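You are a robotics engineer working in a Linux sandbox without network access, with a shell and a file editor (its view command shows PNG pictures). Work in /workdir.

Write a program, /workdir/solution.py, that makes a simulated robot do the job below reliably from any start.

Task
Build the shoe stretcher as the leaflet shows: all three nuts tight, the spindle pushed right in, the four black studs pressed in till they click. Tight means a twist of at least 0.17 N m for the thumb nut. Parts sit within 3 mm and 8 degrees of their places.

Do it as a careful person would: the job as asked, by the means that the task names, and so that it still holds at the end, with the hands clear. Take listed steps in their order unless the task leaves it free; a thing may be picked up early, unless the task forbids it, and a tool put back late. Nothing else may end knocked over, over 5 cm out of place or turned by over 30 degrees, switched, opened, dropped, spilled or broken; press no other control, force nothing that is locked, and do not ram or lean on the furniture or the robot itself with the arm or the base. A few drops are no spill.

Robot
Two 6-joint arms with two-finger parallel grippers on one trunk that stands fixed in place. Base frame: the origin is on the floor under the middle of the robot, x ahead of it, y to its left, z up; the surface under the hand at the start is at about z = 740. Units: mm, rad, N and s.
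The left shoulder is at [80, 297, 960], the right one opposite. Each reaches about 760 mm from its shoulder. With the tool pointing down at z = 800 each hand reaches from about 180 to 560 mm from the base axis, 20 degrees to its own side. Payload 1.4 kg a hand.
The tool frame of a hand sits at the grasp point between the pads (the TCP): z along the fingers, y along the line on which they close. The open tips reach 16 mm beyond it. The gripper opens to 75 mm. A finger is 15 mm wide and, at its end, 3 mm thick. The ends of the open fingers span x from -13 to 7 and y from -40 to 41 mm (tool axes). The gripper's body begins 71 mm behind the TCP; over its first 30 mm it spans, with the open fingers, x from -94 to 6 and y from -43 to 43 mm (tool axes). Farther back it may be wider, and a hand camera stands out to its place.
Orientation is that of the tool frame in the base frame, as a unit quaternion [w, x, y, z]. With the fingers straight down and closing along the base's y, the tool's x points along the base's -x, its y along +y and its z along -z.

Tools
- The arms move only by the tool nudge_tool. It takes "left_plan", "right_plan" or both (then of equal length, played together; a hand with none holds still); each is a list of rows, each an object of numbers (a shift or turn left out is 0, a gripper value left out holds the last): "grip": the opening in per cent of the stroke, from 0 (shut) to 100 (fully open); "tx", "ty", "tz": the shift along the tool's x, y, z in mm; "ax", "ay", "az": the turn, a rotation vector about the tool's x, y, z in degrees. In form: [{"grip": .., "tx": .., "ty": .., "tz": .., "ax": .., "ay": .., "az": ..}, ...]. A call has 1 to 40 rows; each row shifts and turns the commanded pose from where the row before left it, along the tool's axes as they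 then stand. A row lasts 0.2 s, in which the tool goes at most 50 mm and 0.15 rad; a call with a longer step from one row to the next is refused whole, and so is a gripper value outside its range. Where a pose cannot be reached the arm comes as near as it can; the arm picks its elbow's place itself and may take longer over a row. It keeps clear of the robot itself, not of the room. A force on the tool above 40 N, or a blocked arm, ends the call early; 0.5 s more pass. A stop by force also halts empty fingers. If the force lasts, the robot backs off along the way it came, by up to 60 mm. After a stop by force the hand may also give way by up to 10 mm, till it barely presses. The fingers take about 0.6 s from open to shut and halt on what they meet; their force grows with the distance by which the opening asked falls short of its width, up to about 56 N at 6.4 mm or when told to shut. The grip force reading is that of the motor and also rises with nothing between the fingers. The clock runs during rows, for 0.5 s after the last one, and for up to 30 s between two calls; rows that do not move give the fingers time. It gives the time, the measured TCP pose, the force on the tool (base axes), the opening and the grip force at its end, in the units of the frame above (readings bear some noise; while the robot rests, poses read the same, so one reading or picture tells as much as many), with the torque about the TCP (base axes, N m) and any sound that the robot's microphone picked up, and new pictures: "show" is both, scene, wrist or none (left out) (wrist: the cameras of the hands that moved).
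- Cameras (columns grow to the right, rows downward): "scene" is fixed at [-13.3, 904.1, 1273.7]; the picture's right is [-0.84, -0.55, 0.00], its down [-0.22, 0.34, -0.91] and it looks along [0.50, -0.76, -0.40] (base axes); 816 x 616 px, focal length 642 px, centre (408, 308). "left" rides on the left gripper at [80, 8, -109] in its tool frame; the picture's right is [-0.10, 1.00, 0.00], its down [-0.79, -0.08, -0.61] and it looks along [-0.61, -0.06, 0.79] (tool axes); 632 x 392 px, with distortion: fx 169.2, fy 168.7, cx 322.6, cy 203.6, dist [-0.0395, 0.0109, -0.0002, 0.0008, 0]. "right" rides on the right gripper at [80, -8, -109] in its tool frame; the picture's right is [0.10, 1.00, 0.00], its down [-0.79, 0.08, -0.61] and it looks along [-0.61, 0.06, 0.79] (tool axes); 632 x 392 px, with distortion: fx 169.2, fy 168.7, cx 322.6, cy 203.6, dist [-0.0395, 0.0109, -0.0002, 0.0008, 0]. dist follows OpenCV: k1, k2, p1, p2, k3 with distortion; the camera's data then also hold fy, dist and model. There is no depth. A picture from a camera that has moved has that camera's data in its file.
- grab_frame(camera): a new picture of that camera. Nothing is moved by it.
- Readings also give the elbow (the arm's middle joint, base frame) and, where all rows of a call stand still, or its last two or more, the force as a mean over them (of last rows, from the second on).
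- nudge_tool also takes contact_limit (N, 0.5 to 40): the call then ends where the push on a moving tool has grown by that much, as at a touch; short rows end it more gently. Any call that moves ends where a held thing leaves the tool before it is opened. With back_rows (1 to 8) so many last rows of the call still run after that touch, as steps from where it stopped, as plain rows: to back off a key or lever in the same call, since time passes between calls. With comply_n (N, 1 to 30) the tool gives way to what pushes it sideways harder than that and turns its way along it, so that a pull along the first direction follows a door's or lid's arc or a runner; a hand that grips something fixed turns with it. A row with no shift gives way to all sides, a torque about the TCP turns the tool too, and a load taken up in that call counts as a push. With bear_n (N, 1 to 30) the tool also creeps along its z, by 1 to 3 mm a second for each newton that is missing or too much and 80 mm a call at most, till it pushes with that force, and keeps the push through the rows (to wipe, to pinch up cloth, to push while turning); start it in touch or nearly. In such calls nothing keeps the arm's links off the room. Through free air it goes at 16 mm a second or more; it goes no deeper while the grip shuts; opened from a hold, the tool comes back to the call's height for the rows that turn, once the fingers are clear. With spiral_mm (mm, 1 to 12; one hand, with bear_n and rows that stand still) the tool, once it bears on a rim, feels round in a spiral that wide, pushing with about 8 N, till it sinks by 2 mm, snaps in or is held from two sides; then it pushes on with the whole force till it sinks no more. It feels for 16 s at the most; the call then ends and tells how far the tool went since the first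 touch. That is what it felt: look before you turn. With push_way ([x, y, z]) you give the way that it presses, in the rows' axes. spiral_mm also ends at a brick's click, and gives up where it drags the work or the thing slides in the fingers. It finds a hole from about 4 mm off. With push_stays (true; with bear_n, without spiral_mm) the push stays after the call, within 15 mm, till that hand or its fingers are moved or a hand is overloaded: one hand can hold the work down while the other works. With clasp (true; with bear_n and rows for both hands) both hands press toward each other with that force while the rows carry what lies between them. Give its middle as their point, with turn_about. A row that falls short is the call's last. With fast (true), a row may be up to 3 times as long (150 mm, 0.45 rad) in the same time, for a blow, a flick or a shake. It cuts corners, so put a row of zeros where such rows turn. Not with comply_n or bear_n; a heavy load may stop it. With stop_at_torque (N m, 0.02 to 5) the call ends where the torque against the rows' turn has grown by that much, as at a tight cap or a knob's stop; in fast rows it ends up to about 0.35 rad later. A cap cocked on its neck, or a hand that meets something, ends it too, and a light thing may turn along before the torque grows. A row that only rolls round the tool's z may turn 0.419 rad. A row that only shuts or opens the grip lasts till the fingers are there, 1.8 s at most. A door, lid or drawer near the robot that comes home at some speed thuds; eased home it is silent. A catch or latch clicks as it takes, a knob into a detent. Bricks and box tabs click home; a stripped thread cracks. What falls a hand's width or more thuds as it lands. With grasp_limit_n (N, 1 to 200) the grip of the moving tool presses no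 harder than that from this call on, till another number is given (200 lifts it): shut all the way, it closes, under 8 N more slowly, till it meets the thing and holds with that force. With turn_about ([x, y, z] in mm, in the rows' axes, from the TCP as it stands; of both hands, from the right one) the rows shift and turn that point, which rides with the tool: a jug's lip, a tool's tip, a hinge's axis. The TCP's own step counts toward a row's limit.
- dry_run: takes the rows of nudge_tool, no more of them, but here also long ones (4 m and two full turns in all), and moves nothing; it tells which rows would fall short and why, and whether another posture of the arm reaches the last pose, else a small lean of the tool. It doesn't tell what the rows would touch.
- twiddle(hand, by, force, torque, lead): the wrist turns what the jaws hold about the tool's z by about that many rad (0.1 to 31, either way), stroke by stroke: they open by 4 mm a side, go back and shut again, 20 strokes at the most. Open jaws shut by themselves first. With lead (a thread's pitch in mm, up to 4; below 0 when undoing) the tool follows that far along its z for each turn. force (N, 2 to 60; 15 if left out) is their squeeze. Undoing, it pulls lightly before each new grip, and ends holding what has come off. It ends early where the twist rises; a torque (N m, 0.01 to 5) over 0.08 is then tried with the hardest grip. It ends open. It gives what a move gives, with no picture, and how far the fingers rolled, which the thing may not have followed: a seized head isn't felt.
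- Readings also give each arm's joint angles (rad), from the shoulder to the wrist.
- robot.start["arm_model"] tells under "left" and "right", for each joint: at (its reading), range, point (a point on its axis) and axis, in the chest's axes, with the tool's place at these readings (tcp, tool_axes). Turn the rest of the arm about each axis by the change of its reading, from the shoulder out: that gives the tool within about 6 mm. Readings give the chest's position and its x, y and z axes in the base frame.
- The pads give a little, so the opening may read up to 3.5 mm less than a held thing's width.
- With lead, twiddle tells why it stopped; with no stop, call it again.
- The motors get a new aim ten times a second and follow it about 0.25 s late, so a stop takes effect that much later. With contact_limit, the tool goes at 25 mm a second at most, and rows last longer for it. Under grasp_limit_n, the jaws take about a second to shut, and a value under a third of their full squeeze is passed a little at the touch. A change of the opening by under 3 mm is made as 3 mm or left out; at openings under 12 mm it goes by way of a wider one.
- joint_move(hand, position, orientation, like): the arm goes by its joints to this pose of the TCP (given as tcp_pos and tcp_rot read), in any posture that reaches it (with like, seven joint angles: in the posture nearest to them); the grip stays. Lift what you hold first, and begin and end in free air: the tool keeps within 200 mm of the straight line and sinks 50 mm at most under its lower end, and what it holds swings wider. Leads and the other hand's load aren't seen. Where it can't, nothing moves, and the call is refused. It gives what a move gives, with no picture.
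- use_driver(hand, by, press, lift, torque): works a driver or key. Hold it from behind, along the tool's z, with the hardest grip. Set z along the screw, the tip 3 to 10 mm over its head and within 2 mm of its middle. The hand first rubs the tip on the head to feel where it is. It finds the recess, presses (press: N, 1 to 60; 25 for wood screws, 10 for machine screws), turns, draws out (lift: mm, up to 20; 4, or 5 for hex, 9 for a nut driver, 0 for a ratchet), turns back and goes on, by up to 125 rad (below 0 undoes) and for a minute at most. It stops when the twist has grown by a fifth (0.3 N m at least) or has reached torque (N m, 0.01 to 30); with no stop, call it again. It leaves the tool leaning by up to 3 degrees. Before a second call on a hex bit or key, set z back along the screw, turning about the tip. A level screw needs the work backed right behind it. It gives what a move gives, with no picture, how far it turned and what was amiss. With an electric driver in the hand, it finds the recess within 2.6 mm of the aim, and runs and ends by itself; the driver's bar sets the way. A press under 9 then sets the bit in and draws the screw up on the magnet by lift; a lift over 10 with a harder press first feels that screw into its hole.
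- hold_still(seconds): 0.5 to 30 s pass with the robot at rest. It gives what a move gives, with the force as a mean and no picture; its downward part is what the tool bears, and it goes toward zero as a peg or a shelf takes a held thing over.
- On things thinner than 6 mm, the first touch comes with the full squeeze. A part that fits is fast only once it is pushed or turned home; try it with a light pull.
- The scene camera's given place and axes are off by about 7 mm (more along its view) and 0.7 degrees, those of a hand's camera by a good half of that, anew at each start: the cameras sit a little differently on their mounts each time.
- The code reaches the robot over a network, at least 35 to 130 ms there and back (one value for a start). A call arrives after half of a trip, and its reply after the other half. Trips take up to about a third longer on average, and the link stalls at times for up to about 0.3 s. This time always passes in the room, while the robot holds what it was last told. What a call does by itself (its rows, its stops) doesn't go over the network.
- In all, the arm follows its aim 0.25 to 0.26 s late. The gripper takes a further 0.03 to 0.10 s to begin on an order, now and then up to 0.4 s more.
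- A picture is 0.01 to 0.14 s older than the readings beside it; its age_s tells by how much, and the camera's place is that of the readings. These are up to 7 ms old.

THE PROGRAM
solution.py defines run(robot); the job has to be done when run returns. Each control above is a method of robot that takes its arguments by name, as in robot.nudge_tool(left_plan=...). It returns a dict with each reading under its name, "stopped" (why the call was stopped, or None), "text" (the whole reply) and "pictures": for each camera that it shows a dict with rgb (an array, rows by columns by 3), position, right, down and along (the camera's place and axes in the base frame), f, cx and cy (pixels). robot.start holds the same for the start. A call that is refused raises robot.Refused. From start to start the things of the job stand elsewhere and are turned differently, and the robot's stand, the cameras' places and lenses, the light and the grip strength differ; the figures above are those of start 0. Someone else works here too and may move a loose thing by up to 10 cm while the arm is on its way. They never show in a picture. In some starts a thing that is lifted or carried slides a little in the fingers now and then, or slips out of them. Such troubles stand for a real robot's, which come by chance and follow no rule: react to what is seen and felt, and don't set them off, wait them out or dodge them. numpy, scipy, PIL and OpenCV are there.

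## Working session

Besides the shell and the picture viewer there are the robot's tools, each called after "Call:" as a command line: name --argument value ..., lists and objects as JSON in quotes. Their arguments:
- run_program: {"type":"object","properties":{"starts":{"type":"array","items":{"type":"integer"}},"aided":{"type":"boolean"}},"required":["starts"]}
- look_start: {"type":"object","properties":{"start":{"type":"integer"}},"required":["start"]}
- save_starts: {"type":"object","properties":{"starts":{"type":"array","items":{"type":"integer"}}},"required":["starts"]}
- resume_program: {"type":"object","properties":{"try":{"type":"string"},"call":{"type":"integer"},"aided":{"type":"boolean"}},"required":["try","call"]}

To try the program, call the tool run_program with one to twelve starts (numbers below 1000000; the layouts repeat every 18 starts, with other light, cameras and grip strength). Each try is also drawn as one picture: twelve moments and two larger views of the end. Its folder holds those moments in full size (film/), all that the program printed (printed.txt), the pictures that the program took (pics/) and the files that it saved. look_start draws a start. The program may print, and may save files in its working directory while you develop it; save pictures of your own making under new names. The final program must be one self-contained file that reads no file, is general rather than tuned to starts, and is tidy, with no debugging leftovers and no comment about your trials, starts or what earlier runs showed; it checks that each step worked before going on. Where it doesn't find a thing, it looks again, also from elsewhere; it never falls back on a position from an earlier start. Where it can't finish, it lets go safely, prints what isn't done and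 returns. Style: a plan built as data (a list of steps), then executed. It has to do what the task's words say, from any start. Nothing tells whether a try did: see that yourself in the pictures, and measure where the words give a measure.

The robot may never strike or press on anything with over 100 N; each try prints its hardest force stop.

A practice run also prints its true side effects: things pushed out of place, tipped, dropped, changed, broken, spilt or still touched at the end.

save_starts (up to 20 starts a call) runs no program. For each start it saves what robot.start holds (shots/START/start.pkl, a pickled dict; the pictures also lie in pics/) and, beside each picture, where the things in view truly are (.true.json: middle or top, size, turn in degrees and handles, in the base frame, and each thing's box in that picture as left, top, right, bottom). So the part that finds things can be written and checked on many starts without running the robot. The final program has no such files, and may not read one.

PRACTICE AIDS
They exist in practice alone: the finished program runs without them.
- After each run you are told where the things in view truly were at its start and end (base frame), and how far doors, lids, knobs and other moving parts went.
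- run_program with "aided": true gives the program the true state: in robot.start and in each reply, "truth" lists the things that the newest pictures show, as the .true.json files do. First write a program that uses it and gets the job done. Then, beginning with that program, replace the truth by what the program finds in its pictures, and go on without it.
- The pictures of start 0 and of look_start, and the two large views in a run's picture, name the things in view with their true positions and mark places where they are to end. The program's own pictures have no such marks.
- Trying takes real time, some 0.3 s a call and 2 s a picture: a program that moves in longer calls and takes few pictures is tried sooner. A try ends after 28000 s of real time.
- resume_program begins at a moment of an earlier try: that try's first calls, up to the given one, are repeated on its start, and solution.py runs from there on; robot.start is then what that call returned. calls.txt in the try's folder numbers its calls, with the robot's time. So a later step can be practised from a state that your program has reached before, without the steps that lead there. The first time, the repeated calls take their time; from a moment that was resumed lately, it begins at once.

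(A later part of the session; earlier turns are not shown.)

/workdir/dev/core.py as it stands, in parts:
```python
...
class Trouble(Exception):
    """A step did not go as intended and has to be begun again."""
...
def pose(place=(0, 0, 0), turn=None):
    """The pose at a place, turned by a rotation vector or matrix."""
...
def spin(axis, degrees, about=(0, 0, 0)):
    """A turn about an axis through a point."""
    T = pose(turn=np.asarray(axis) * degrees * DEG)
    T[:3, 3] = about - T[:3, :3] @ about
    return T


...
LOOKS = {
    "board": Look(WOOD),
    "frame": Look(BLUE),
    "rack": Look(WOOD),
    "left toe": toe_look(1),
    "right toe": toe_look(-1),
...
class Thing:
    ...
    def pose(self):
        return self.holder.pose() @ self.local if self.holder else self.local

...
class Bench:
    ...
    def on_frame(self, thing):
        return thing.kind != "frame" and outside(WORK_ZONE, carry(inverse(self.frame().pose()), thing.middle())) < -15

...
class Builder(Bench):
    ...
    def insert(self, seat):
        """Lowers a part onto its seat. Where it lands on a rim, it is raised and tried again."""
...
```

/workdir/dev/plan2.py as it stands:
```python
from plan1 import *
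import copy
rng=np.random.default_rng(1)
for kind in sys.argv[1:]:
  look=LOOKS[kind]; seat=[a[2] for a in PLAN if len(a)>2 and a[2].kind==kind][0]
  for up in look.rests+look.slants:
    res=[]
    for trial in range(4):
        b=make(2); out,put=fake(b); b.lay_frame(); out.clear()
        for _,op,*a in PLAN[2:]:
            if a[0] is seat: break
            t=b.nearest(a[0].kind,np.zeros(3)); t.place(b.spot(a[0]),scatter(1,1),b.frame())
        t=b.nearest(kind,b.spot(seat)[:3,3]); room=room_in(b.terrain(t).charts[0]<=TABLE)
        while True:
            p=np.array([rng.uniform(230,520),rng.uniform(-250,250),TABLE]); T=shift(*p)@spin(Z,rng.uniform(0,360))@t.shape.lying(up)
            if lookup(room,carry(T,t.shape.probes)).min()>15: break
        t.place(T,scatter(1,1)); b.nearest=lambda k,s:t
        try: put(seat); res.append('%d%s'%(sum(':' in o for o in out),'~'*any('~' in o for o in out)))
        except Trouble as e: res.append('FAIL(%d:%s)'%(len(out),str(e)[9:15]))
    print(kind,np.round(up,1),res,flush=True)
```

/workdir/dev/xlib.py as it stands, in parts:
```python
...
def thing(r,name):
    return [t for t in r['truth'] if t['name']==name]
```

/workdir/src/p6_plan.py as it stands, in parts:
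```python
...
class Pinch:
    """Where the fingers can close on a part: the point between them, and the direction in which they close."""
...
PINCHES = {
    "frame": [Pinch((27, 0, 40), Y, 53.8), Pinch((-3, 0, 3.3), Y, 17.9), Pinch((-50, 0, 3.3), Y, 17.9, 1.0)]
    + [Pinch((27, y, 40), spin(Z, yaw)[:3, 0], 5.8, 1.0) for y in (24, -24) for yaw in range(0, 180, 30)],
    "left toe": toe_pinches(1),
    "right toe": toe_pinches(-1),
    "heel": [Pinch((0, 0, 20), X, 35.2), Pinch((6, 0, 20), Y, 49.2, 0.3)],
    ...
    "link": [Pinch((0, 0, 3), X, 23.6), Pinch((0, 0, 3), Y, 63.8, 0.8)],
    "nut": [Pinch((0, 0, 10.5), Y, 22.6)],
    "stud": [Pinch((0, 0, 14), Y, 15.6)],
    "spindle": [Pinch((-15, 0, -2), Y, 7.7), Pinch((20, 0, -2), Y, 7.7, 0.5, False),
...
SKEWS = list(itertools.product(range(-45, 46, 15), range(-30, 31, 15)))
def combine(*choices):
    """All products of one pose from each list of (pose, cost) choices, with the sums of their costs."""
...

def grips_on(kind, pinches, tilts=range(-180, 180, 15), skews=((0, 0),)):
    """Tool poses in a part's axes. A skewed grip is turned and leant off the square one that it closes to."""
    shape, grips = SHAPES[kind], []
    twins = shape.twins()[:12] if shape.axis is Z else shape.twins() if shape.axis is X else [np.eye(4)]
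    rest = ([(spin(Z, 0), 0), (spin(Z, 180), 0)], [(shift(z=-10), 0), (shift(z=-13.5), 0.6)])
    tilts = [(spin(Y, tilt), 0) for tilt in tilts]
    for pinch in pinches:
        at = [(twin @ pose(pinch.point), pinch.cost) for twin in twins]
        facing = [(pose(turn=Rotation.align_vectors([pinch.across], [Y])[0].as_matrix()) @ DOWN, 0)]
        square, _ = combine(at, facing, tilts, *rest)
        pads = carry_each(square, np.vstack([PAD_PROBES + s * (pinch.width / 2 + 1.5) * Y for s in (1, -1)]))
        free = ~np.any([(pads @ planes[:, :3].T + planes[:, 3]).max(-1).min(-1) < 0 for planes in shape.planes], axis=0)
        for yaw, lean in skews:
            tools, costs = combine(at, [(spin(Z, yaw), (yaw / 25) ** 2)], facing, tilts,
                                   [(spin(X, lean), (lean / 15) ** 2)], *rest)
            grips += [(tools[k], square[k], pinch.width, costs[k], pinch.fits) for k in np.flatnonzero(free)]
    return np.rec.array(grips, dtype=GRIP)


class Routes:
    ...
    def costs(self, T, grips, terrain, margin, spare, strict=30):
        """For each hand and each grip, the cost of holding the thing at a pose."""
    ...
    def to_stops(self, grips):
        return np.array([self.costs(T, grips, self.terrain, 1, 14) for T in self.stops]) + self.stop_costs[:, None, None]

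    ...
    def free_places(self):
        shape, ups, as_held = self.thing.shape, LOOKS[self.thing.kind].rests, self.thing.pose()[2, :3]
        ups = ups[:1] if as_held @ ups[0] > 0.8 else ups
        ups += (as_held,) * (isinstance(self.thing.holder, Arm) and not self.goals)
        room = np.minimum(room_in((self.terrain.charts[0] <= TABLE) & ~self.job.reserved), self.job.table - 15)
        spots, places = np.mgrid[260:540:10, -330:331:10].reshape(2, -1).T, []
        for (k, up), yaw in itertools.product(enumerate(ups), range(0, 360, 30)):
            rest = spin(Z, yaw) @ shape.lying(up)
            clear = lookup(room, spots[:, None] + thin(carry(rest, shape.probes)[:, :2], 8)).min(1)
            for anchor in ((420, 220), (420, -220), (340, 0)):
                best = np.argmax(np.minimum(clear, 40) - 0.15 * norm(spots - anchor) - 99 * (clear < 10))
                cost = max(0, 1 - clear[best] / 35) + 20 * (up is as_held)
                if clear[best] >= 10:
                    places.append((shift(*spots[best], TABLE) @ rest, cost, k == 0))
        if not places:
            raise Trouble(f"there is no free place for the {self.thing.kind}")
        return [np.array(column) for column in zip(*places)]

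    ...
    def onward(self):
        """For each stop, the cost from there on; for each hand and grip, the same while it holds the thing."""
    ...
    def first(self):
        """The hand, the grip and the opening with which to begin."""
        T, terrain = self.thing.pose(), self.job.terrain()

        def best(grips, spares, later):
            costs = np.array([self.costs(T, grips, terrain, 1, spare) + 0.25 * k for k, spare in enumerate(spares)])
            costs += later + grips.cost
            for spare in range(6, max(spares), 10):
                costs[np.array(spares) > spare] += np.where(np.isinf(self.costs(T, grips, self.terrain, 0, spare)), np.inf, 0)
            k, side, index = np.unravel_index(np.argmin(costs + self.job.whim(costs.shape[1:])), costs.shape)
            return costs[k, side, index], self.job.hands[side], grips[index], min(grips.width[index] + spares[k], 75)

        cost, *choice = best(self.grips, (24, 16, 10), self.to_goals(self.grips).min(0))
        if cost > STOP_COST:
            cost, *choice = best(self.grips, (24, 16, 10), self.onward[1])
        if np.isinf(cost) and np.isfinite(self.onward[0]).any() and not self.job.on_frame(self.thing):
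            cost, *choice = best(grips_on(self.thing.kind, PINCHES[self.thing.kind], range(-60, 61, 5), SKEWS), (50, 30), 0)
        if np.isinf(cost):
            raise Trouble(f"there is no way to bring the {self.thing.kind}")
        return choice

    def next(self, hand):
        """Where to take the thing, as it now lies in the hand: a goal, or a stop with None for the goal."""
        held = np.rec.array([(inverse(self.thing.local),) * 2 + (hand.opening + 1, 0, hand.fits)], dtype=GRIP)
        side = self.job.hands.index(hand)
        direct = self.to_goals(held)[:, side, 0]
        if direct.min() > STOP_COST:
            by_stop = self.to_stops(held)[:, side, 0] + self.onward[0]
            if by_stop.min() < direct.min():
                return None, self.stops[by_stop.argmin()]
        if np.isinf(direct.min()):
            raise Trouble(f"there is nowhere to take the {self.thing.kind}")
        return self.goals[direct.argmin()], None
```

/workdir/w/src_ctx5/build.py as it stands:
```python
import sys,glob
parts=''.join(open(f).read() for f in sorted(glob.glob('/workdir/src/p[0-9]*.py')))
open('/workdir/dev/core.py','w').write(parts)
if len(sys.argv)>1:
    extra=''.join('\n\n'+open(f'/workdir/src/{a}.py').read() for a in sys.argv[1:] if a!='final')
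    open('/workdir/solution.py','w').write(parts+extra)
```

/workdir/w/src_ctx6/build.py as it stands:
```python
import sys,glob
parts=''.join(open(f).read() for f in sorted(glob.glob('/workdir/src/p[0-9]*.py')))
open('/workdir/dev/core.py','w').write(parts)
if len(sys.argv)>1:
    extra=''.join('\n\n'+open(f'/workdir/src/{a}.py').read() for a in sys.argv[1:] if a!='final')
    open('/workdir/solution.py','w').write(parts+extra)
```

```bash
cd /workdir; export OMP_NUM_THREADS=1 OPENBLAS_NUM_THREADS=1; cat > w/e.py <<'E'
import sys; sys.path.insert(0,'/workdir/dev'); from ed import sub
sub('p6_plan.py',
 ('"nut": [Pinch((0, 0, 10.5), Y, 22.6)],','"nut": [Pinch((0, 0, 10.5), Y, 22.6), Pinch((0, 0, 6.5), Y, 22.6, 0.5, False)],'),
 ('"stud": [Pinch((0, 0, 14), Y, 15.6)],','"stud": [Pinch((0, 0, 14), Y, 15.6), Pinch((0, 0, 10), Y, 15.6, 0.5, False)],'),
 ('def grips_on(kind, pinches, tilts=range(-180, 180, 15), skews=((0, 0),)):','def grips_on(kind, pinches, yaw=0, lean=0):'),
 ('''    tilts = [(spin(Y, tilt), 0) for tilt in tilts]
''','''    tilts = [(spin(Y, tilt), 0) for tilt in range(-180, 180, 10)]
'''),
 (('        for yaw, lean in skews:','    return np.rec.array(grips'),'''        tools, costs = combine(at, [(spin(Z, yaw), (yaw / 25) ** 2)], facing, tilts, [(spin(X, lean), (lean / 15) ** 2)], *rest)
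        grips += [(tools[k], square[k], pinch.width, costs[k], pinch.fits) for k in np.flatnonzero(free)]
'''),
 (('        if np.isinf(cost) and np.isfinite(self.onward[0])','        if np.isinf(cost):\n            raise Trouble(f"there is no way'),'''        if np.isinf(cost) and not self.job.on_frame(self.thing):
            cost, *choice = min((best(grips_on(self.thing.kind, PINCHES[self.thing.kind], *skew), (50, 30), self.onward[1])
                                 for skew in SKEWS), key=lambda option: option[0])
'''),
 ('''            by_stop = self.to_stops(held)[:, side, 0] + self.onward[0]
''','''            by_stop = self.to_stops(held)[:, side, 0] + np.minimum(self.onward[0], 50)
'''))
E
python w/e.py && cd src && python build.py lab hook && cd ../dev; (python plan2.py "left toe" stud > ../w/n1.txt 2>&1 &) ; time python plan2.py nut wedge bearing > ../w/n2.txt 2>&1; sleep 45; cat ../w/n1.txt ../w/n2.txt
```

```text
left toe [0. 0. 1.] ['1', '1', '1', '1']
left toe [1. 0. 0.] ['2', '3', '3', '2']
left toe [0.1 1.  0. ] ['3', '3', '3~', '3']
left toe [-0. -1. -0.] ['3~', '3~', '3', '3']
left toe [-0.  -1.  -0.3] ['3', '3', '3', '3']
left toe [-0.  -0.8 -0.6] ['3~', '3~', '3~', '3~']
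left toe [-0.1 -0.6 -0.8] ['3~', '3~', '3~', '3~']
left toe [-0.1 -0.3 -1. ] ['3~', '3', '3', '3']
left toe [-0.1 -0.  -1. ] ['FAIL(0:no way)', '3', '3~', '3~']
stud [1. 0. 0.] ['2', '2', '1', '2']
stud [0.8 0.  0.7] ['1', '1', '1', '1']
stud [-0. -0. -1.] ['2', '2', 'FAIL(0:no way)', 'FAIL(0:no way)']
nut [0. 0. 1.] ['1', '1', '1', '1']
nut [-0. -0. -1.] ['3', '4', '4', '4']
nut [1. 0. 0.] ['3', '2', '3', '2']
nut [0.8 0.  0.6] ['2', '2', '3', '1']
wedge [0. 0. 1.] ['1', '1', '1', '2']
wedge [1. 0. 0.] ['3', '2', '3', '2']
wedge [0. 1. 0.] ['3', '3', '3', '3']
wedge [-0. -1. -0.] ['2', '3', '3', '3']
wedge [-0. -0. -1.] ['3', '4', '3', '4']
wedge [-1. -0. -0.] ['4', '3~', '2', '2']
wedge [-0.5  0.9  0. ] ['2~', '3~', '2~', '3']
wedge [-0.5 -0.9  0. ] ['3~', '3', '2~', '2~']
bearing [0. 0. 1.] ['1', '1', '1', '1']
bearing [1. 0. 0.] ['3', '3', '3', '2']
bearing [0. 1. 0.] ['3', '2', '2', '3']
real	5m31.821s
user	5m4.229s
sys	0m21.768s
```

```bash
cd /workdir; export OMP_NUM_THREADS=1 OPENBLAS_NUM_THREADS=1; cat > w/e.py <<'E'
import sys; sys.path.insert(0,'/workdir/dev'); from ed import sub
sub('p6_plan.py',
 (('        shape, ups, as_held =','        room = np.minimum'),'''        shape, ups, as_is = self.thing.shape, LOOKS[self.thing.kind].rests, self.thing.pose()[2, :3]
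        ups = ups[:1] if as_is @ ups[0] > 0.8 else ups + (as_is,) * int(np.max(np.array(ups) @ as_is) < 0.98)
'''),
 ('20 * (up is as_held)','(up is as_is) * (20 if self.thing.kind == "stud" else 3)'))
E
python w/e.py && cd src && python build.py lab hook && cd ../dev; (python plan1.py 0 1 2 3 4 5 6 7 8 > ../w/n1.txt 2>&1 &) ; time python plan1.py 9 10 11 12 13 14 15 16 17 > ../w/n2.txt 2>&1; sleep 20; cat ../w/n1.txt ../w/n2.txt | sed 's/s200//g; s/>([-0-9,]*)/>/g; s/stud:/s:/g; s/nut:/n:/g'
```

```text
0 24s frame:l0 > right:r30 left :r50 > left :l0 wedge:l0 > wedge:l0 beari:l52~15 > beari:l0 heel:l0 link:l20o11 n:r0  n:r10  n:r0 > n:l0  spind:l30 s:l0 s:r0 s:r0 s:r0
1 16s beari:l0 > frame:r10 > right:r0 left :r0 wedge:l0 > wedge:l0 beari:l0 heel:r0 link:l0 n:r0  n:r0  n:r0  spind:l15 s:r10 s:r10 s:r10 s:r10
2 18s beari:l10 > frame:l0 > right:r0 left :r0 wedge:l0 beari:l0 heel:l10 link:l0 n:r0  n:r0  n:r0  spind:l0 s:r10 s:r10 s:r10 s:r10
9 18s beari:l0 > wedge:r0 > frame:l40 > right:r0 left :r30 > left :r0 wedge:r0 > wedge:r0 beari:l0 heel:l0 link:l10 n:r0  n:r0  n:r10  spind:l15 s:r0 s:r0 s:r0 s:r0
10 19s frame:l0 > right:r0 left :r20 wedge:l0 beari:l0 heel:l0 link:l0 n:r0  n:r0  n:r0 > n:l0  spind:l0 s:r0 s:r0 s:r0 s:r0
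11 18s frame:r0 > right:r10 left :r30 > left :r0 wedge:l0 > wedge:l0 beari:l0 heel:l40 > heel:l0 link:l20o11 n:r0  n:r0  n:r10  spind:l30 s:r0 s:r0 s:r0 s:r0
Traceback (most recent call last):
  File "/workdir/dev/plan1.py", line 53, in <module>
    t0=time.time(); b=make(s); out,put=fake(b)
                      ~~~~^^^
  File "/workdir/dev/plan1.py", line 17, in make
    H=w.named(h)[0]
      ~~~~~~~~~~^^^
IndexError: list index out of range
real	0m55.557s
user	0m45.549s
sys	0m8.506s
```

```bash
cd /workdir; export OMP_NUM_THREADS=1 OPENBLAS_NUM_THREADS=1; sleep 60; cat w/n1.txt | sed 's/s200//g; s/>([-0-9,]*)/>/g; s/stud:/s:/g; s/nut:/n:/g' | tail -n +4; ps aux | grep plan1 | head -2; free -m; cat /sys/fs/cgroup/memory.max
```

```text
3 21s frame:r0 > right:r0 left :r0 wedge:r10 beari:l30 > beari:r0 heel:r10 link:l0 n:r0  n:r0  n:r0  spind:l0 s:r10 s:r10 s:r0 s:r0
4 20s frame:l20 > right:r0 left :r20 > left :r0 wedge:l0 beari:l10 heel:l20 link:l0 n:r0  n:r0  n:r0  spind:l15 s:r0 s:r0 s:r0 s:r0
5 21s frame:r20 > right:r0 left :r15~15 wedge:l40 > wedge:r0 beari:l40 > beari:r0 heel:l0 link:l10 n:l0  n:r0  n:r0  spind:l15 s:r0 s:r0 s:r0 s:r0
6 16s frame:r10 > right:r0 left :r10 wedge:l0 > wedge:r0 beari:l10 heel:l10 link:l0 n:l0  n:r0  n:r20  spind:l0 s:r10 s:r10 s:r10 s:r10
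agent     5671  0.0  0.0   4320  2648 ?        S    00:58   0:00 grep plan1
               total        used        free      shared  buff/cache   available
Mem:            3984         447        3349          13         414        3537
Swap:              0           0           0
cat: /sys/fs/cgroup/memory.max: No such file or directory
```

Call:
run_program --starts '[0,3,4,5,9,14,17,1009,1010,1014]' --aided true

```text
start 0: the program ran to its end; ended at 1127 s after 686 calls; force stops 0; side effects: none; picture: runs/022_start0/film.png
truly, at the start (base frame, mm): stretcher frame middle [473.0, 122.0, 766.0], turned -100.0 degrees; left toe block middle [648.0, -169.0, 758.0], turned -105.0 degrees; right toe block middle [549.0, -120.0, 758.0], turned -106.0 degrees; brass bearing middle [715.0, 503.0, 755.0], turned -21.0 degrees; wedge middle [409.0, 319.0, 760.0], turned 163.0 degrees; heel block middle [481.0, 387.0, 757.0], turned -124.0 degrees; link plate middle [592.0, 283.0, 760.0], turned -3.0 degrees; spindle middle [658.0, 359.0, 764.0], turned -93.0 degrees; pressure stud middle [334.0, -91.0, 758.0], turned -90.0 degrees; pressure stud middle [334.0, -127.0, 758.0], turned -90.0 degrees; pressure stud middle [334.0, -163.0, 758.0], turned -90.0 degrees; pressure stud middle [333.0, -199.0, 758.0], turned -90.0 degrees; thumb nut middle [424.0, -143.0, 747.0], turned 97.0 degrees; thumb nut middle [421.0, -74.0, 747.0], turned 131.0 degrees; thumb nut middle [477.0, -318.0, 747.0], turned -124.0 degrees; black plug middle [362.0, -498.0, 746.0], turned -90.0 degrees
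truly, at the end (base frame, mm): stretcher frame middle [357.0, 125.0, 766.0], turned -90.0 degrees; left toe block middle [379.0, 45.0, 762.0], turned -90.0 degrees; right toe block middle [337.0, 44.0, 762.0], turned -89.0 degrees; brass bearing middle [357.0, 97.0, 759.0], turned -90.0 degrees; wedge middle [358.0, 53.0, 764.0], turned -91.0 degrees; heel block middle [356.0, 217.0, 761.0], turned -89.0 degrees; link plate middle [358.0, 97.0, 777.0], turned -89.0 degrees; spindle middle [356.0, 171.0, 758.0], turned -89.0 degrees; pressure stud middle [333.0, 52.0, 783.0], turned -89.0 degrees; pressure stud middle [382.0, 53.0, 783.0], turned -45.0 degrees; pressure stud middle [342.0, 12.0, 779.0], turned -177.0 degrees; pressure stud middle [374.0, 13.0, 779.0], turned 133.0 degrees; thumb nut middle [382.0, 98.0, 786.0], turned 56.0 degrees; thumb nut middle [334.0, 98.0, 786.0], turned -107.0 degrees; thumb nut middle [370.0, 215.0, 785.0], turned -102.0 degrees; black plug middle [362.0, -498.0, 746.0], turned -90.0 degrees
#80 fit the left toe block : the left toe slipped out
#252 fit the link plate : the link did not go right down
#610 press the rear stud into the left toe block : the stud did not go right down
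#674 press the front stud into the left toe block : the stud did not go right down
ALL DONE
t 1127.3 calls 686 cpu 124
rss 645 wall 2096

start 3: the program ran to its end; ended at 1446 s after 781 calls; force stops 1, the hardest at 40 N; side effects: none; picture: runs/022_start3/film.png
truly, at the start (base frame, mm): stretcher frame middle [490.0, -87.0, 766.0], turned 83.0 degrees; left toe block middle [539.0, -315.0, 758.0], turned -98.0 degrees; right toe block middle [444.0, -319.0, 758.0], turned -85.0 degrees; brass bearing middle [610.0, 103.0, 755.0], turned -146.0 degrees; wedge middle [355.0, 139.0, 760.0], turned 167.0 degrees; heel block middle [254.0, -126.0, 757.0], turned -125.0 degrees; link plate middle [511.0, 202.0, 760.0], turned 8.0 degrees; spindle middle [560.0, 289.0, 764.0], turned -82.0 degrees; pressure stud middle [244.0, -221.0, 758.0], turned -83.0 degrees; pressure stud middle [248.0, -256.0, 758.0], turned -83.0 degrees; pressure stud middle [252.0, -292.0, 758.0], turned -83.0 degrees; pressure stud middle [257.0, -328.0, 758.0], turned -83.0 degrees; thumb nut middle [416.0, -94.0, 747.0], turned -160.0 degrees; thumb nut middle [356.0, -281.0, 747.0], turned 121.0 degrees; thumb nut middle [360.0, -331.0, 747.0], turned -148.0 degrees; plug block middle [250.0, -274.0, 747.0], turned -83.0 degrees
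truly, at the end (base frame, mm): stretcher frame middle [356.0, -39.0, 766.0], turned -99.0 degrees; left toe block middle [365.0, -122.0, 762.0], turned -99.0 degrees; right toe block middle [322.0, -115.0, 762.0], turned -99.0 degrees; brass bearing middle [351.0, -66.0, 759.0], turned 81.0 degrees; wedge middle [344.0, -110.0, 764.0], turned -99.0 degrees; heel block middle [370.0, 52.0, 761.0], turned -99.0 degrees; link plate middle [351.0, -65.0, 777.0], turned 81.0 degrees; spindle middle [363.0, 7.0, 758.0], turned -99.0 degrees; pressure stud middle [320.0, -106.0, 783.0], turned 5.0 degrees; pressure stud middle [614.0, -332.0, 748.0], turned -4.0 degrees; pressure stud middle [369.0, -114.0, 783.0], turned -24.0 degrees; pressure stud middle [322.0, -147.0, 779.0], turned 5.0 degrees; thumb nut middle [384.0, 48.0, 785.0], turned 112.0 degrees; thumb nut middle [328.0, -61.0, 786.0], turned 54.0 degrees; thumb nut middle [375.0, -69.0, 786.0], turned 163.0 degrees; black plug middle [262.0, -648.0, 746.0], turned -90.0 degrees
#536 press the rear stud into the left toe block : the stud is not on its seat
#579 press the rear stud into the left toe block : the stud is not on its seat
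#672 press the front stud into the left toe block : a part was not where it had been seen
#735 press the front stud into the left toe block : a part was not where it had been seen
#771 press the front stud into the left toe block : there is no way to bring the stud
#773 press the front stud into the left toe block : there is no way to bring the stud
#775 press the front stud into the left toe block : there is no way to bring the stud
#777 press the front stud into the left toe block : there is no way to bring the stud
NOT DONE from press the front stud into the left toe block
t 1446.3 calls 781 cpu 233
rss 670 wall 2486

start 4: the program ran to its end; ended at 1531 s after 846 calls; force stops 0; side effects: none; picture: runs/022_start4/film.png
truly, at the start (base frame, mm): stretcher frame middle [455.0, -56.0, 766.0], turned -8.0 degrees; left toe block middle [612.0, -354.0, 758.0], turned -127.0 degrees; right toe block middle [500.0, -205.0, 758.0], turned -104.0 degrees; brass bearing middle [316.0, 305.0, 755.0], turned -38.0 degrees; wedge middle [427.0, 73.0, 760.0], turned 17.0 degrees; heel block middle [419.0, 398.0, 757.0], turned 160.0 degrees; link plate middle [560.0, 147.0, 760.0], turned 9.0 degrees; spindle middle [608.0, 235.0, 764.0], turned -81.0 degrees; pressure stud middle [298.0, -223.0, 758.0], turned -95.0 degrees; pressure stud middle [295.0, -259.0, 758.0], turned -95.0 degrees; pressure stud middle [292.0, -295.0, 758.0], turned -95.0 degrees; pressure stud middle [288.0, -330.0, 758.0], turned -95.0 degrees; thumb nut middle [422.0, -211.0, 747.0], turned -46.0 degrees; thumb nut middle [366.0, -246.0, 747.0], turned 168.0 degrees; thumb nut middle [356.0, -339.0, 747.0], turned 147.0 degrees; plug block middle [293.0,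 -277.0, 747.0], turned -95.0 degrees
truly, at the end (base frame, mm): stretcher frame middle [316.0, 1.0, 766.0], turned -106.0 degrees; left toe block middle [315.0, -82.0, 762.0], turned -105.0 degrees; right toe block middle [273.0, -71.0, 762.0], turned -106.0 degrees; brass bearing middle [308.0, -25.0, 759.0], turned -106.0 degrees; wedge middle [296.0, -69.0, 764.0], turned -106.0 degrees; heel block middle [341.0, 89.0, 761.0], turned -106.0 degrees; link plate middle [308.0, -25.0, 777.0], turned 75.0 degrees; spindle middle [327.0, 45.0, 758.0], turned -106.0 degrees; pressure stud middle [272.0, -62.0, 783.0], turned -139.0 degrees; pressure stud middle [320.0, -76.0, 783.0], turned -18.0 degrees; pressure stud middle [422.0, -223.0, 750.0], turned -94.0 degrees; pressure stud middle [288.0, -331.0, 758.0], turned -95.0 degrees; thumb nut middle [285.0, -19.0, 786.0], turned -13.0 degrees; thumb nut middle [332.0, -31.0, 786.0], turned -158.0 degrees; thumb nut middle [353.0, 84.0, 785.0], turned 66.0 degrees; black plug middle [312.0, -648.0, 746.0], turned -90.0 degrees
#520 push the spindle in : the spindle did not go into the heel block
#603 press the rear stud into the left toe block : the stud is not on its seat
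#669 press the rear stud into the left toe block : the stud did not go in
#711 press the rear stud into the left toe block : the stud did not go in
#753 press the rear stud into the left toe block : the stud did not go in
#795 press the rear stud into the left toe block : the stud did not go in
#837 press the rear stud into the left toe block : the stud did not go in
NOT DONE from press the rear stud into the left toe block
t 1530.9 calls 846 cpu 140
rss 637 wall 3249

start 5: the program ran to its end; ended at 1251 s after 744 calls; force stops 0; side effects: none; picture: runs/022_start5/film.png
truly, at the start (base frame, mm): stretcher frame middle [557.0, -126.0, 766.0], turned 47.0 degrees; left toe block middle [616.0, -358.0, 758.0], turned -94.0 degrees; right toe block middle [498.0, -361.0, 758.0], turned -107.0 degrees; brass bearing middle [653.0, 147.0, 755.0], turned -141.0 degrees; wedge middle [683.0, 309.0, 760.0], turned 178.0 degrees; heel block middle [317.0, 33.0, 757.0], turned -33.0 degrees; link plate middle [526.0, 125.0, 760.0], turned 0.0 degrees; spindle middle [586.0, 204.0, 764.0], turned -90.0 degrees; pressure stud middle [340.0, -242.0, 758.0], turned -91.0 degrees; pressure stud middle [339.0, -278.0, 758.0], turned -91.0 degrees; pressure stud middle [339.0, -314.0, 758.0], turned -91.0 degrees; pressure stud middle [338.0, -350.0, 758.0], turned -91.0 degrees; thumb nut middle [315.0, -129.0, 747.0], turned -78.0 degrees; thumb nut middle [521.0, -261.0, 747.0], turned -80.0 degrees; thumb nut middle [397.0, -379.0, 747.0], turned -102.0 degrees; black plug middle [312.0, -648.0, 746.0], turned -90.0 degrees
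truly, at the end (base frame, mm): stretcher frame middle [410.0, 0.0, 766.0], turned -112.0 degrees; left toe block middle [400.0, -82.0, 762.0], turned -112.0 degrees; right toe block middle [360.0, -67.0, 762.0], turned -112.0 degrees; brass bearing middle [400.0, -25.0, 759.0], turned -112.0 degrees; heel block middle [444.0, 85.0, 761.0], turned -112.0 degrees; spindle middle [427.0, 43.0, 758.0], turned -112.0 degrees; pressure stud middle [354.0, -99.0, 779.0], turned -157.0 degrees; pressure stud middle [383.0, -110.0, 779.0], turned -143.0 degrees; thumb nut middle [422.0, -34.0, 787.0], turned 23.0 degrees; thumb nut middle [456.0, 78.0, 785.0], turned -110.0 degrees; black plug middle [312.0, -648.0, 746.0], turned -90.0 degrees; red plug middle [402.0, -640.0, 747.0], turned -90.0 degrees; plug block middle [337.0, -298.0, 747.0], turned -91.0 degrees
#472 push the spindle in : the spindle did not go into the heel block
#502 push the spindle in : the spindle did not go into the heel block
#548 push the spindle in : the spindle did not go into the heel block
#579 push the spindle in : the spindle did not go into the heel block
ALL DONE
t 1251.3 calls 744 cpu 182
rss 676 wall 2572

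start 9: the program ran to its end; ended at 896 s after 503 calls; force stops 0; side effects: none; picture: runs/022_start9/film.png
truly, at the start (base frame, mm): stretcher frame middle [550.0, -10.0, 766.0], turned 8.0 degrees; left toe block middle [624.0, -219.0, 758.0], turned -113.0 degrees; right toe block middle [527.0, -296.0, 758.0], turned -80.0 degrees; brass bearing middle [399.0, 140.0, 755.0], turned -179.0 degrees; wedge middle [349.0, 88.0, 760.0], turned 130.0 degrees; heel block middle [385.0, 262.0, 757.0], turned -131.0 degrees; link plate middle [603.0, 250.0, 760.0], turned 18.0 degrees; spindle middle [637.0, 344.0, 764.0], turned -72.0 degrees; pressure stud middle [358.0, -175.0, 758.0], turned -76.0 degrees; pressure stud middle [367.0, -210.0, 758.0], turned -76.0 degrees; pressure stud middle [376.0, -245.0, 758.0], turned -76.0 degrees; pressure stud middle [385.0, -279.0, 758.0], turned -76.0 degrees; thumb nut middle [487.0, -95.0, 747.0], turned 56.0 degrees; thumb nut middle [530.0, -172.0, 747.0], turned -86.0 degrees; thumb nut middle [436.0, -337.0, 747.0], turned -82.0 degrees; black plug middle [362.0, -598.0, 746.0], turned -90.0 degrees
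truly, at the end (base frame, mm): stretcher frame middle [365.0, 42.0, 766.0], turned -89.0 degrees; left toe block middle [388.0, -38.0, 762.0], turned -88.0 degrees; right toe block middle [344.0, -39.0, 762.0], turned -89.0 degrees; brass bearing middle [364.0, 15.0, 759.0], turned 91.0 degrees; wedge middle [366.0, -29.0, 764.0], turned -89.0 degrees; heel block middle [363.0, 134.0, 761.0], turned -89.0 degrees; link plate middle [603.0, 250.0, 760.0], turned 18.0 degrees; spindle middle [637.0, 344.0, 764.0], turned -72.0 degrees; pressure stud middle [358.0, -175.0, 758.0], turned -76.0 degrees; pressure stud middle [367.0, -210.0, 758.0], turned -76.0 degrees; pressure stud middle [376.0, -245.0, 758.0], turned -76.0 degrees; pressure stud middle [385.0, -279.0, 758.0], turned -76.0 degrees; thumb nut middle [487.0, -95.0, 747.0], turned 56.0 degrees; thumb nut middle [530.0, -172.0, 747.0], turned -86.0 degrees; thumb nut middle [436.0, -337.0, 747.0], turned -82.0 degrees; black plug middle [362.0, -598.0, 746.0], turned -90.0 degrees
#223 fit the link plate : the link has been moved
#277 fit the link plate : not found: link
#332 fit the link plate : not found: link
#388 fit the link plate : not found: link
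#444 fit the link plate : not found: link
#499 fit the link plate : not found: link
NOT DONE from fit the link plate
t 896.0 calls 503 cpu 108
rss 267 wall 1158

start 14: the program ran to its end; ended at 1819 s after 914 calls; force stops 0; side effects: st stud on the floor; picture: runs/022_start14/film.png
truly, at the start (base frame, mm): stretcher frame middle [339.0, 54.0, 766.0], turned 114.0 degrees; left toe block middle [659.0, -290.0, 758.0], turned -61.0 degrees; right toe block middle [484.0, -362.0, 758.0], turned -73.0 degrees; brass bearing middle [446.0, -41.0, 755.0], turned 40.0 degrees; wedge middle [393.0, 250.0, 760.0], turned -128.0 degrees; heel block middle [440.0, -159.0, 757.0], turned -147.0 degrees; link plate middle [498.0, 209.0, 760.0], turned -15.0 degrees; spindle middle [579.0, 268.0, 764.0], turned -105.0 degrees; pressure stud middle [345.0, -198.0, 758.0], turned -117.0 degrees; pressure stud middle [329.0, -230.0, 758.0], turned -117.0 degrees; pressure stud middle [313.0, -262.0, 758.0], turned -117.0 degrees; pressure stud middle [297.0, -294.0, 758.0], turned -117.0 degrees; thumb nut middle [412.0, -240.0, 747.0], turned -40.0 degrees; thumb nut middle [517.0, -259.0, 747.0], turned -30.0 degrees; thumb nut middle [372.0, -427.0, 747.0], turned -98.0 degrees; black plug middle [312.0, -648.0, 746.0], turned -90.0 degrees
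truly, at the end (base frame, mm): stretcher frame middle [335.0, 8.0, 766.0], turned -96.0 degrees; left toe block middle [349.0, -74.0, 762.0], turned -96.0 degrees; right toe block middle [307.0, -70.0, 762.0], turned -95.0 degrees; brass bearing middle [333.0, -19.0, 759.0], turned 84.0 degrees; wedge middle [329.0, -63.0, 764.0], turned -96.0 degrees; heel block middle [344.0, 99.0, 761.0], turned -95.0 degrees; link plate middle [333.0, -19.0, 777.0], turned 85.0 degrees; spindle middle [339.0, 54.0, 758.0], turned -95.0 degrees; pressure stud middle [304.0, -61.0, 783.0], turned 143.0 degrees; pressure stud middle [353.0, -66.0, 783.0], turned -179.0 degrees; pressure stud middle [309.0, -102.0, 779.0], turned -118.0 degrees; thumb nut middle [309.0, -16.0, 786.0], turned -129.0 degrees; thumb nut middle [357.0, -21.0, 786.0], turned -101.0 degrees; thumb nut middle [358.0, 96.0, 785.0], turned 35.0 degrees; black plug middle [312.0, -648.0, 746.0], turned -90.0 degrees; red plug middle [402.0, -640.0, 747.0], turned -90.0 degrees
#643 press the front stud into the left toe block : a part was not where it had been seen
#699 press the front stud into the left toe block : a part was not where it had been seen
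#762 press the front stud into the left toe block : a part was not where it had been seen
#811 press the front stud into the left toe block : a part was not where it had been seen
#861 press the front stud into the left toe block : a part was not where it had been seen
#910 press the front stud into the left toe block : a part was not where it had been seen
NOT DONE from press the front stud into the left toe block
t 1819.4 calls 914 cpu 258
rss 666 wall 2975

start 17: the program ran to its end; ended at 984 s after 507 calls; force stops 0; side effects: none; picture: runs/022_start17/film.png
truly, at the start (base frame, mm): stretcher frame middle [427.0, 1.0, 766.0], turned 24.0 degrees; left toe block middle [607.0, -265.0, 758.0], turned -107.0 degrees; right toe block middle [491.0, -349.0, 758.0], turned -91.0 degrees; brass bearing middle [299.0, 217.0, 755.0], turned 163.0 degrees; wedge middle [348.0, 223.0, 760.0], turned 73.0 degrees; heel block middle [275.0, 129.0, 757.0], turned 161.0 degrees; link plate middle [512.0, 160.0, 760.0], turned 11.0 degrees; spindle middle [556.0, 250.0, 764.0], turned -79.0 degrees; pressure stud middle [290.0, -169.0, 758.0], turned -82.0 degrees; pressure stud middle [295.0, -205.0, 758.0], turned -82.0 degrees; pressure stud middle [300.0, -240.0, 758.0], turned -82.0 degrees; pressure stud middle [305.0, -276.0, 758.0], turned -82.0 degrees; thumb nut middle [466.0, -201.0, 747.0], turned -96.0 degrees; thumb nut middle [361.0, -195.0, 747.0], turned 145.0 degrees; thumb nut middle [415.0, -336.0, 747.0], turned -41.0 degrees; plug block middle [298.0, -222.0, 747.0], turned -82.0 degrees
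truly, at the end (base frame, mm): stretcher frame middle [394.0, 25.0, 766.0], turned -81.0 degrees; left toe block middle [429.0, -51.0, 762.0], turned -81.0 degrees; right toe block middle [385.0, -58.0, 762.0], turned -80.0 degrees; brass bearing middle [398.0, -1.0, 759.0], turned 99.0 degrees; wedge middle [406.0, -45.0, 764.0], turned -81.0 degrees; heel block middle [379.0, 116.0, 761.0], turned -81.0 degrees; link plate middle [398.0, -2.0, 780.0], turned 99.0 degrees; spindle middle [556.0, 250.0, 764.0], turned -79.0 degrees; pressure stud middle [290.0, -169.0, 758.0], turned -82.0 degrees; pressure stud middle [295.0, -205.0, 758.0], turned -82.0 degrees; pressure stud middle [300.0, -240.0, 758.0], turned -82.0 degrees; pressure stud middle [305.0, -276.0, 758.0], turned -82.0 degrees; thumb nut middle [466.0, -201.0, 747.0], turned -96.0 degrees; thumb nut middle [361.0, -195.0, 747.0], turned 145.0 degrees; thumb nut middle [415.0, -336.0, 747.0], turned -41.0 degrees; black plug middle [312.0, -648.0, 746.0], turned -90.0 degrees
#130 fit the bearing : the fingers did not close properly on the bearing
#205 fit the link plate : the link did not go right down
#271 fit the link plate : not found: link
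#329 fit the link plate : not found: link
#388 fit the link plate : not found: link
#446 fit the link plate : not found: link
#504 fit the link plate : not found: link
NOT DONE from fit the link plate
t 984.1 calls 507 cpu 135
rss 265 wall 1294

start 1009: the program ran to its end; ended at 294 s after 161 calls; force stops 0; side effects: none; picture: runs/022_start1009/film.png
truly, at the start (base frame, mm): stretcher frame middle [328.0, 138.0, 766.0], turned -178.0 degrees; left toe block middle [563.0, -359.0, 758.0], turned -82.0 degrees; right toe block middle [448.0, -304.0, 758.0], turned -87.0 degrees; brass bearing middle [370.0, 43.0, 755.0], turned -62.0 degrees; wedge middle [283.0, 206.0, 760.0], turned 104.0 degrees; heel block middle [458.0, -39.0, 757.0], turned -155.0 degrees; link plate middle [528.0, 137.0, 760.0], turned 8.0 degrees; spindle middle [577.0, 224.0, 764.0], turned -82.0 degrees; pressure stud middle [237.0, -305.0, 758.0], turned -85.0 degrees; pressure stud middle [241.0, -340.0, 758.0], turned -85.0 degrees; pressure stud middle [244.0, -376.0, 758.0], turned -85.0 degrees; pressure stud middle [247.0, -412.0, 758.0], turned -85.0 degrees; thumb nut middle [348.0, -224.0, 747.0], turned -131.0 degrees; thumb nut middle [278.0, -235.0, 747.0], turned -63.0 degrees; thumb nut middle [380.0, -408.0, 747.0], turned -80.0 degrees; plug block middle [242.0, -358.0, 747.0], turned -85.0 degrees
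truly, at the end (base frame, mm): stretcher frame middle [328.0, 138.0, 766.0], turned -178.0 degrees; left toe block middle [563.0, -359.0, 758.0], turned -82.0 degrees; right toe block middle [410.0, -220.0, 758.0], turned 90.0 degrees; brass bearing middle [370.0, 43.0, 755.0], turned -62.0 degrees; wedge middle [283.0, 206.0, 760.0], turned 104.0 degrees; heel block middle [458.0, -39.0, 757.0], turned -155.0 degrees; link plate middle [289.0, 302.0, 742.0], turned 13.0 degrees; spindle middle [362.0, 304.0, 749.0], turned 89.0 degrees; pressure stud middle [293.0, -420.0, 750.0], turned -180.0 degrees; pressure stud middle [241.0, -341.0, 758.0], turned -85.0 degrees; pressure stud middle [244.0, -377.0, 758.0], turned -85.0 degrees; pressure stud middle [247.0, -412.0, 758.0], turned -85.0 degrees; thumb nut middle [422.0, 219.0, 747.0], turned 179.0 degrees; thumb nut middle [278.0, -235.0, 747.0], turned -63.0 degrees; thumb nut middle [380.0, -408.0, 747.0], turned -80.0 degrees; plug block middle [242.0, -359.0, 747.0], turned -85.0 degrees
recovered spindle
recovered nut
recovered right toe
recovered stud
rss 601 wall 404

start 1010: the program ran to its end; ended at 227 s after 159 calls; force stops 0; side effects: none; picture: runs/022_start1010/film.png
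truly, at the start (base frame, mm): stretcher frame middle [317.0, -83.0, 766.0], turned -145.0 degrees; left toe block middle [466.0, -279.0, 758.0], turned -94.0 degrees; right toe block middle [398.0, -293.0, 758.0], turned -94.0 degrees; brass bearing middle [231.0, 43.0, 755.0], turned -143.0 degrees; wedge middle [252.0, 250.0, 760.0], turned 16.0 degrees; heel block middle [307.0, 354.0, 757.0], turned -64.0 degrees; link plate middle [412.0, 89.0, 760.0], turned 7.0 degrees; spindle middle [463.0, 175.0, 764.0], turned -83.0 degrees; pressure stud middle [199.0, -232.0, 758.0], turned -66.0 degrees; pressure stud middle [214.0, -265.0, 758.0], turned -66.0 degrees; pressure stud middle [228.0, -298.0, 758.0], turned -66.0 degrees; pressure stud middle [243.0, -330.0, 758.0], turned -66.0 degrees; thumb nut middle [329.0, -205.0, 747.0], turned -92.0 degrees; thumb nut middle [337.0, -253.0, 747.0], turned -27.0 degrees; thumb nut middle [332.0, -363.0, 747.0], turned -6.0 degrees; plug block middle [221.0, -281.0, 747.0], turned -66.0 degrees
truly, at the end (base frame, mm): stretcher frame middle [317.0, -83.0, 766.0], turned -145.0 degrees; left toe block middle [466.0, -279.0, 758.0], turned -94.0 degrees; right toe block middle [398.0, -293.0, 758.0], turned -94.0 degrees; brass bearing middle [231.0, 43.0, 755.0], turned -143.0 degrees; wedge middle [252.0, 250.0, 760.0], turned 16.0 degrees; heel block middle [307.0, 11.0, 757.0], turned 121.0 degrees; link plate middle [412.0, 89.0, 760.0], turned 7.0 degrees; spindle middle [463.0, 175.0, 764.0], turned -83.0 degrees; pressure stud middle [214.0, -265.0, 758.0], turned -66.0 degrees; pressure stud middle [228.0, -298.0, 758.0], turned -66.0 degrees; pressure stud middle [243.0, -330.0, 758.0], turned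 -66.0 degrees; thumb nut middle [329.0, -205.0, 747.0], turned -92.0 degrees; thumb nut middle [337.0, -253.0, 747.0], turned -27.0 degrees; thumb nut middle [332.0, -363.0, 747.0], turned -6.0 degrees; black plug middle [212.0, -598.0, 746.0], turned -90.0 degrees; red plug middle [302.0, -590.0, 747.0], turned -90.0 degrees
recovered heel
stud the right hand did not get to its goal
stud the right hand did not get to its goal
bearing the right hand did not get to its goal
bearing the right hand did not get to its goal
link the right hand did not get to its goal
link the right hand did not get to its goal
left toe the right hand did not get to its goal
left toe the right hand did not get to its goal
nut the right hand did not get to its goal
nut the right hand did not get to its goal
rss 420 wall 284

start 1014: the program ran to its end; ended at 560 s after 299 calls; force stops 0; side effects: none; picture: runs/022_start1014/film.png
truly, at the start (base frame, mm): stretcher frame middle [461.0, 4.0, 766.0], turned 123.0 degrees; left toe block middle [561.0, -212.0, 758.0], turned -68.0 degrees; right toe block middle [426.0, -193.0, 758.0], turned -77.0 degrees; brass bearing middle [318.0, 16.0, 755.0], turned 46.0 degrees; wedge middle [283.0, 298.0, 760.0], turned 121.0 degrees; heel block middle [364.0, 222.0, 757.0], turned 110.0 degrees; link plate middle [502.0, 293.0, 760.0], turned 8.0 degrees; spindle middle [552.0, 380.0, 764.0], turned -82.0 degrees; pressure stud middle [242.0, -156.0, 758.0], turned -94.0 degrees; pressure stud middle [240.0, -192.0, 758.0], turned -94.0 degrees; pressure stud middle [238.0, -228.0, 758.0], turned -94.0 degrees; pressure stud middle [235.0, -264.0, 758.0], turned -94.0 degrees; thumb nut middle [254.0, -78.0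, 747.0], turned -112.0 degrees; thumb nut middle [352.0, -148.0, 747.0], turned -157.0 degrees; thumb nut middle [469.0, -382.0, 747.0], turned 157.0 degrees; plug block middle [239.0, -210.0, 747.0], turned -94.0 degrees
truly, at the end (base frame, mm): stretcher frame middle [463.0, 5.0, 766.0], turned 121.0 degrees; left toe block middle [326.0, -293.0, 758.0], turned 59.0 degrees; right toe block middle [426.0, -193.0, 758.0], turned -77.0 degrees; brass bearing middle [419.0, 53.0, 755.0], turned -41.0 degrees; wedge middle [283.0, 298.0, 760.0], turned 121.0 degrees; heel block middle [364.0, 222.0, 757.0], turned 110.0 degrees; link plate middle [460.0, 164.0, 742.0], turned 12.0 degrees; spindle middle [552.0, 380.0, 764.0], turned -82.0 degrees; pressure stud middle [273.0, 409.0, 750.0], turned -132.0 degrees; pressure stud middle [240.0, -192.0, 758.0], turned -93.0 degrees; pressure stud middle [237.0, -228.0, 758.0], turned -93.0 degrees; pressure stud middle [235.0, -264.0, 758.0], turned -93.0 degrees; thumb nut middle [405.0, 257.0, 747.0], turned -44.0 degrees; thumb nut middle [352.0, -148.0, 747.0], turned -157.0 degrees; thumb nut middle [469.0, -382.0, 747.0], turned 157.0 degrees; black plug middle [262.0, -548.0, 746.0], turned -90.0 degrees
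recovered stud
recovered left toe
left toe the left toe slipped out
recovered left toe
nut not found: bearing
wedge not found: bearing
rss 458 wall 723
```

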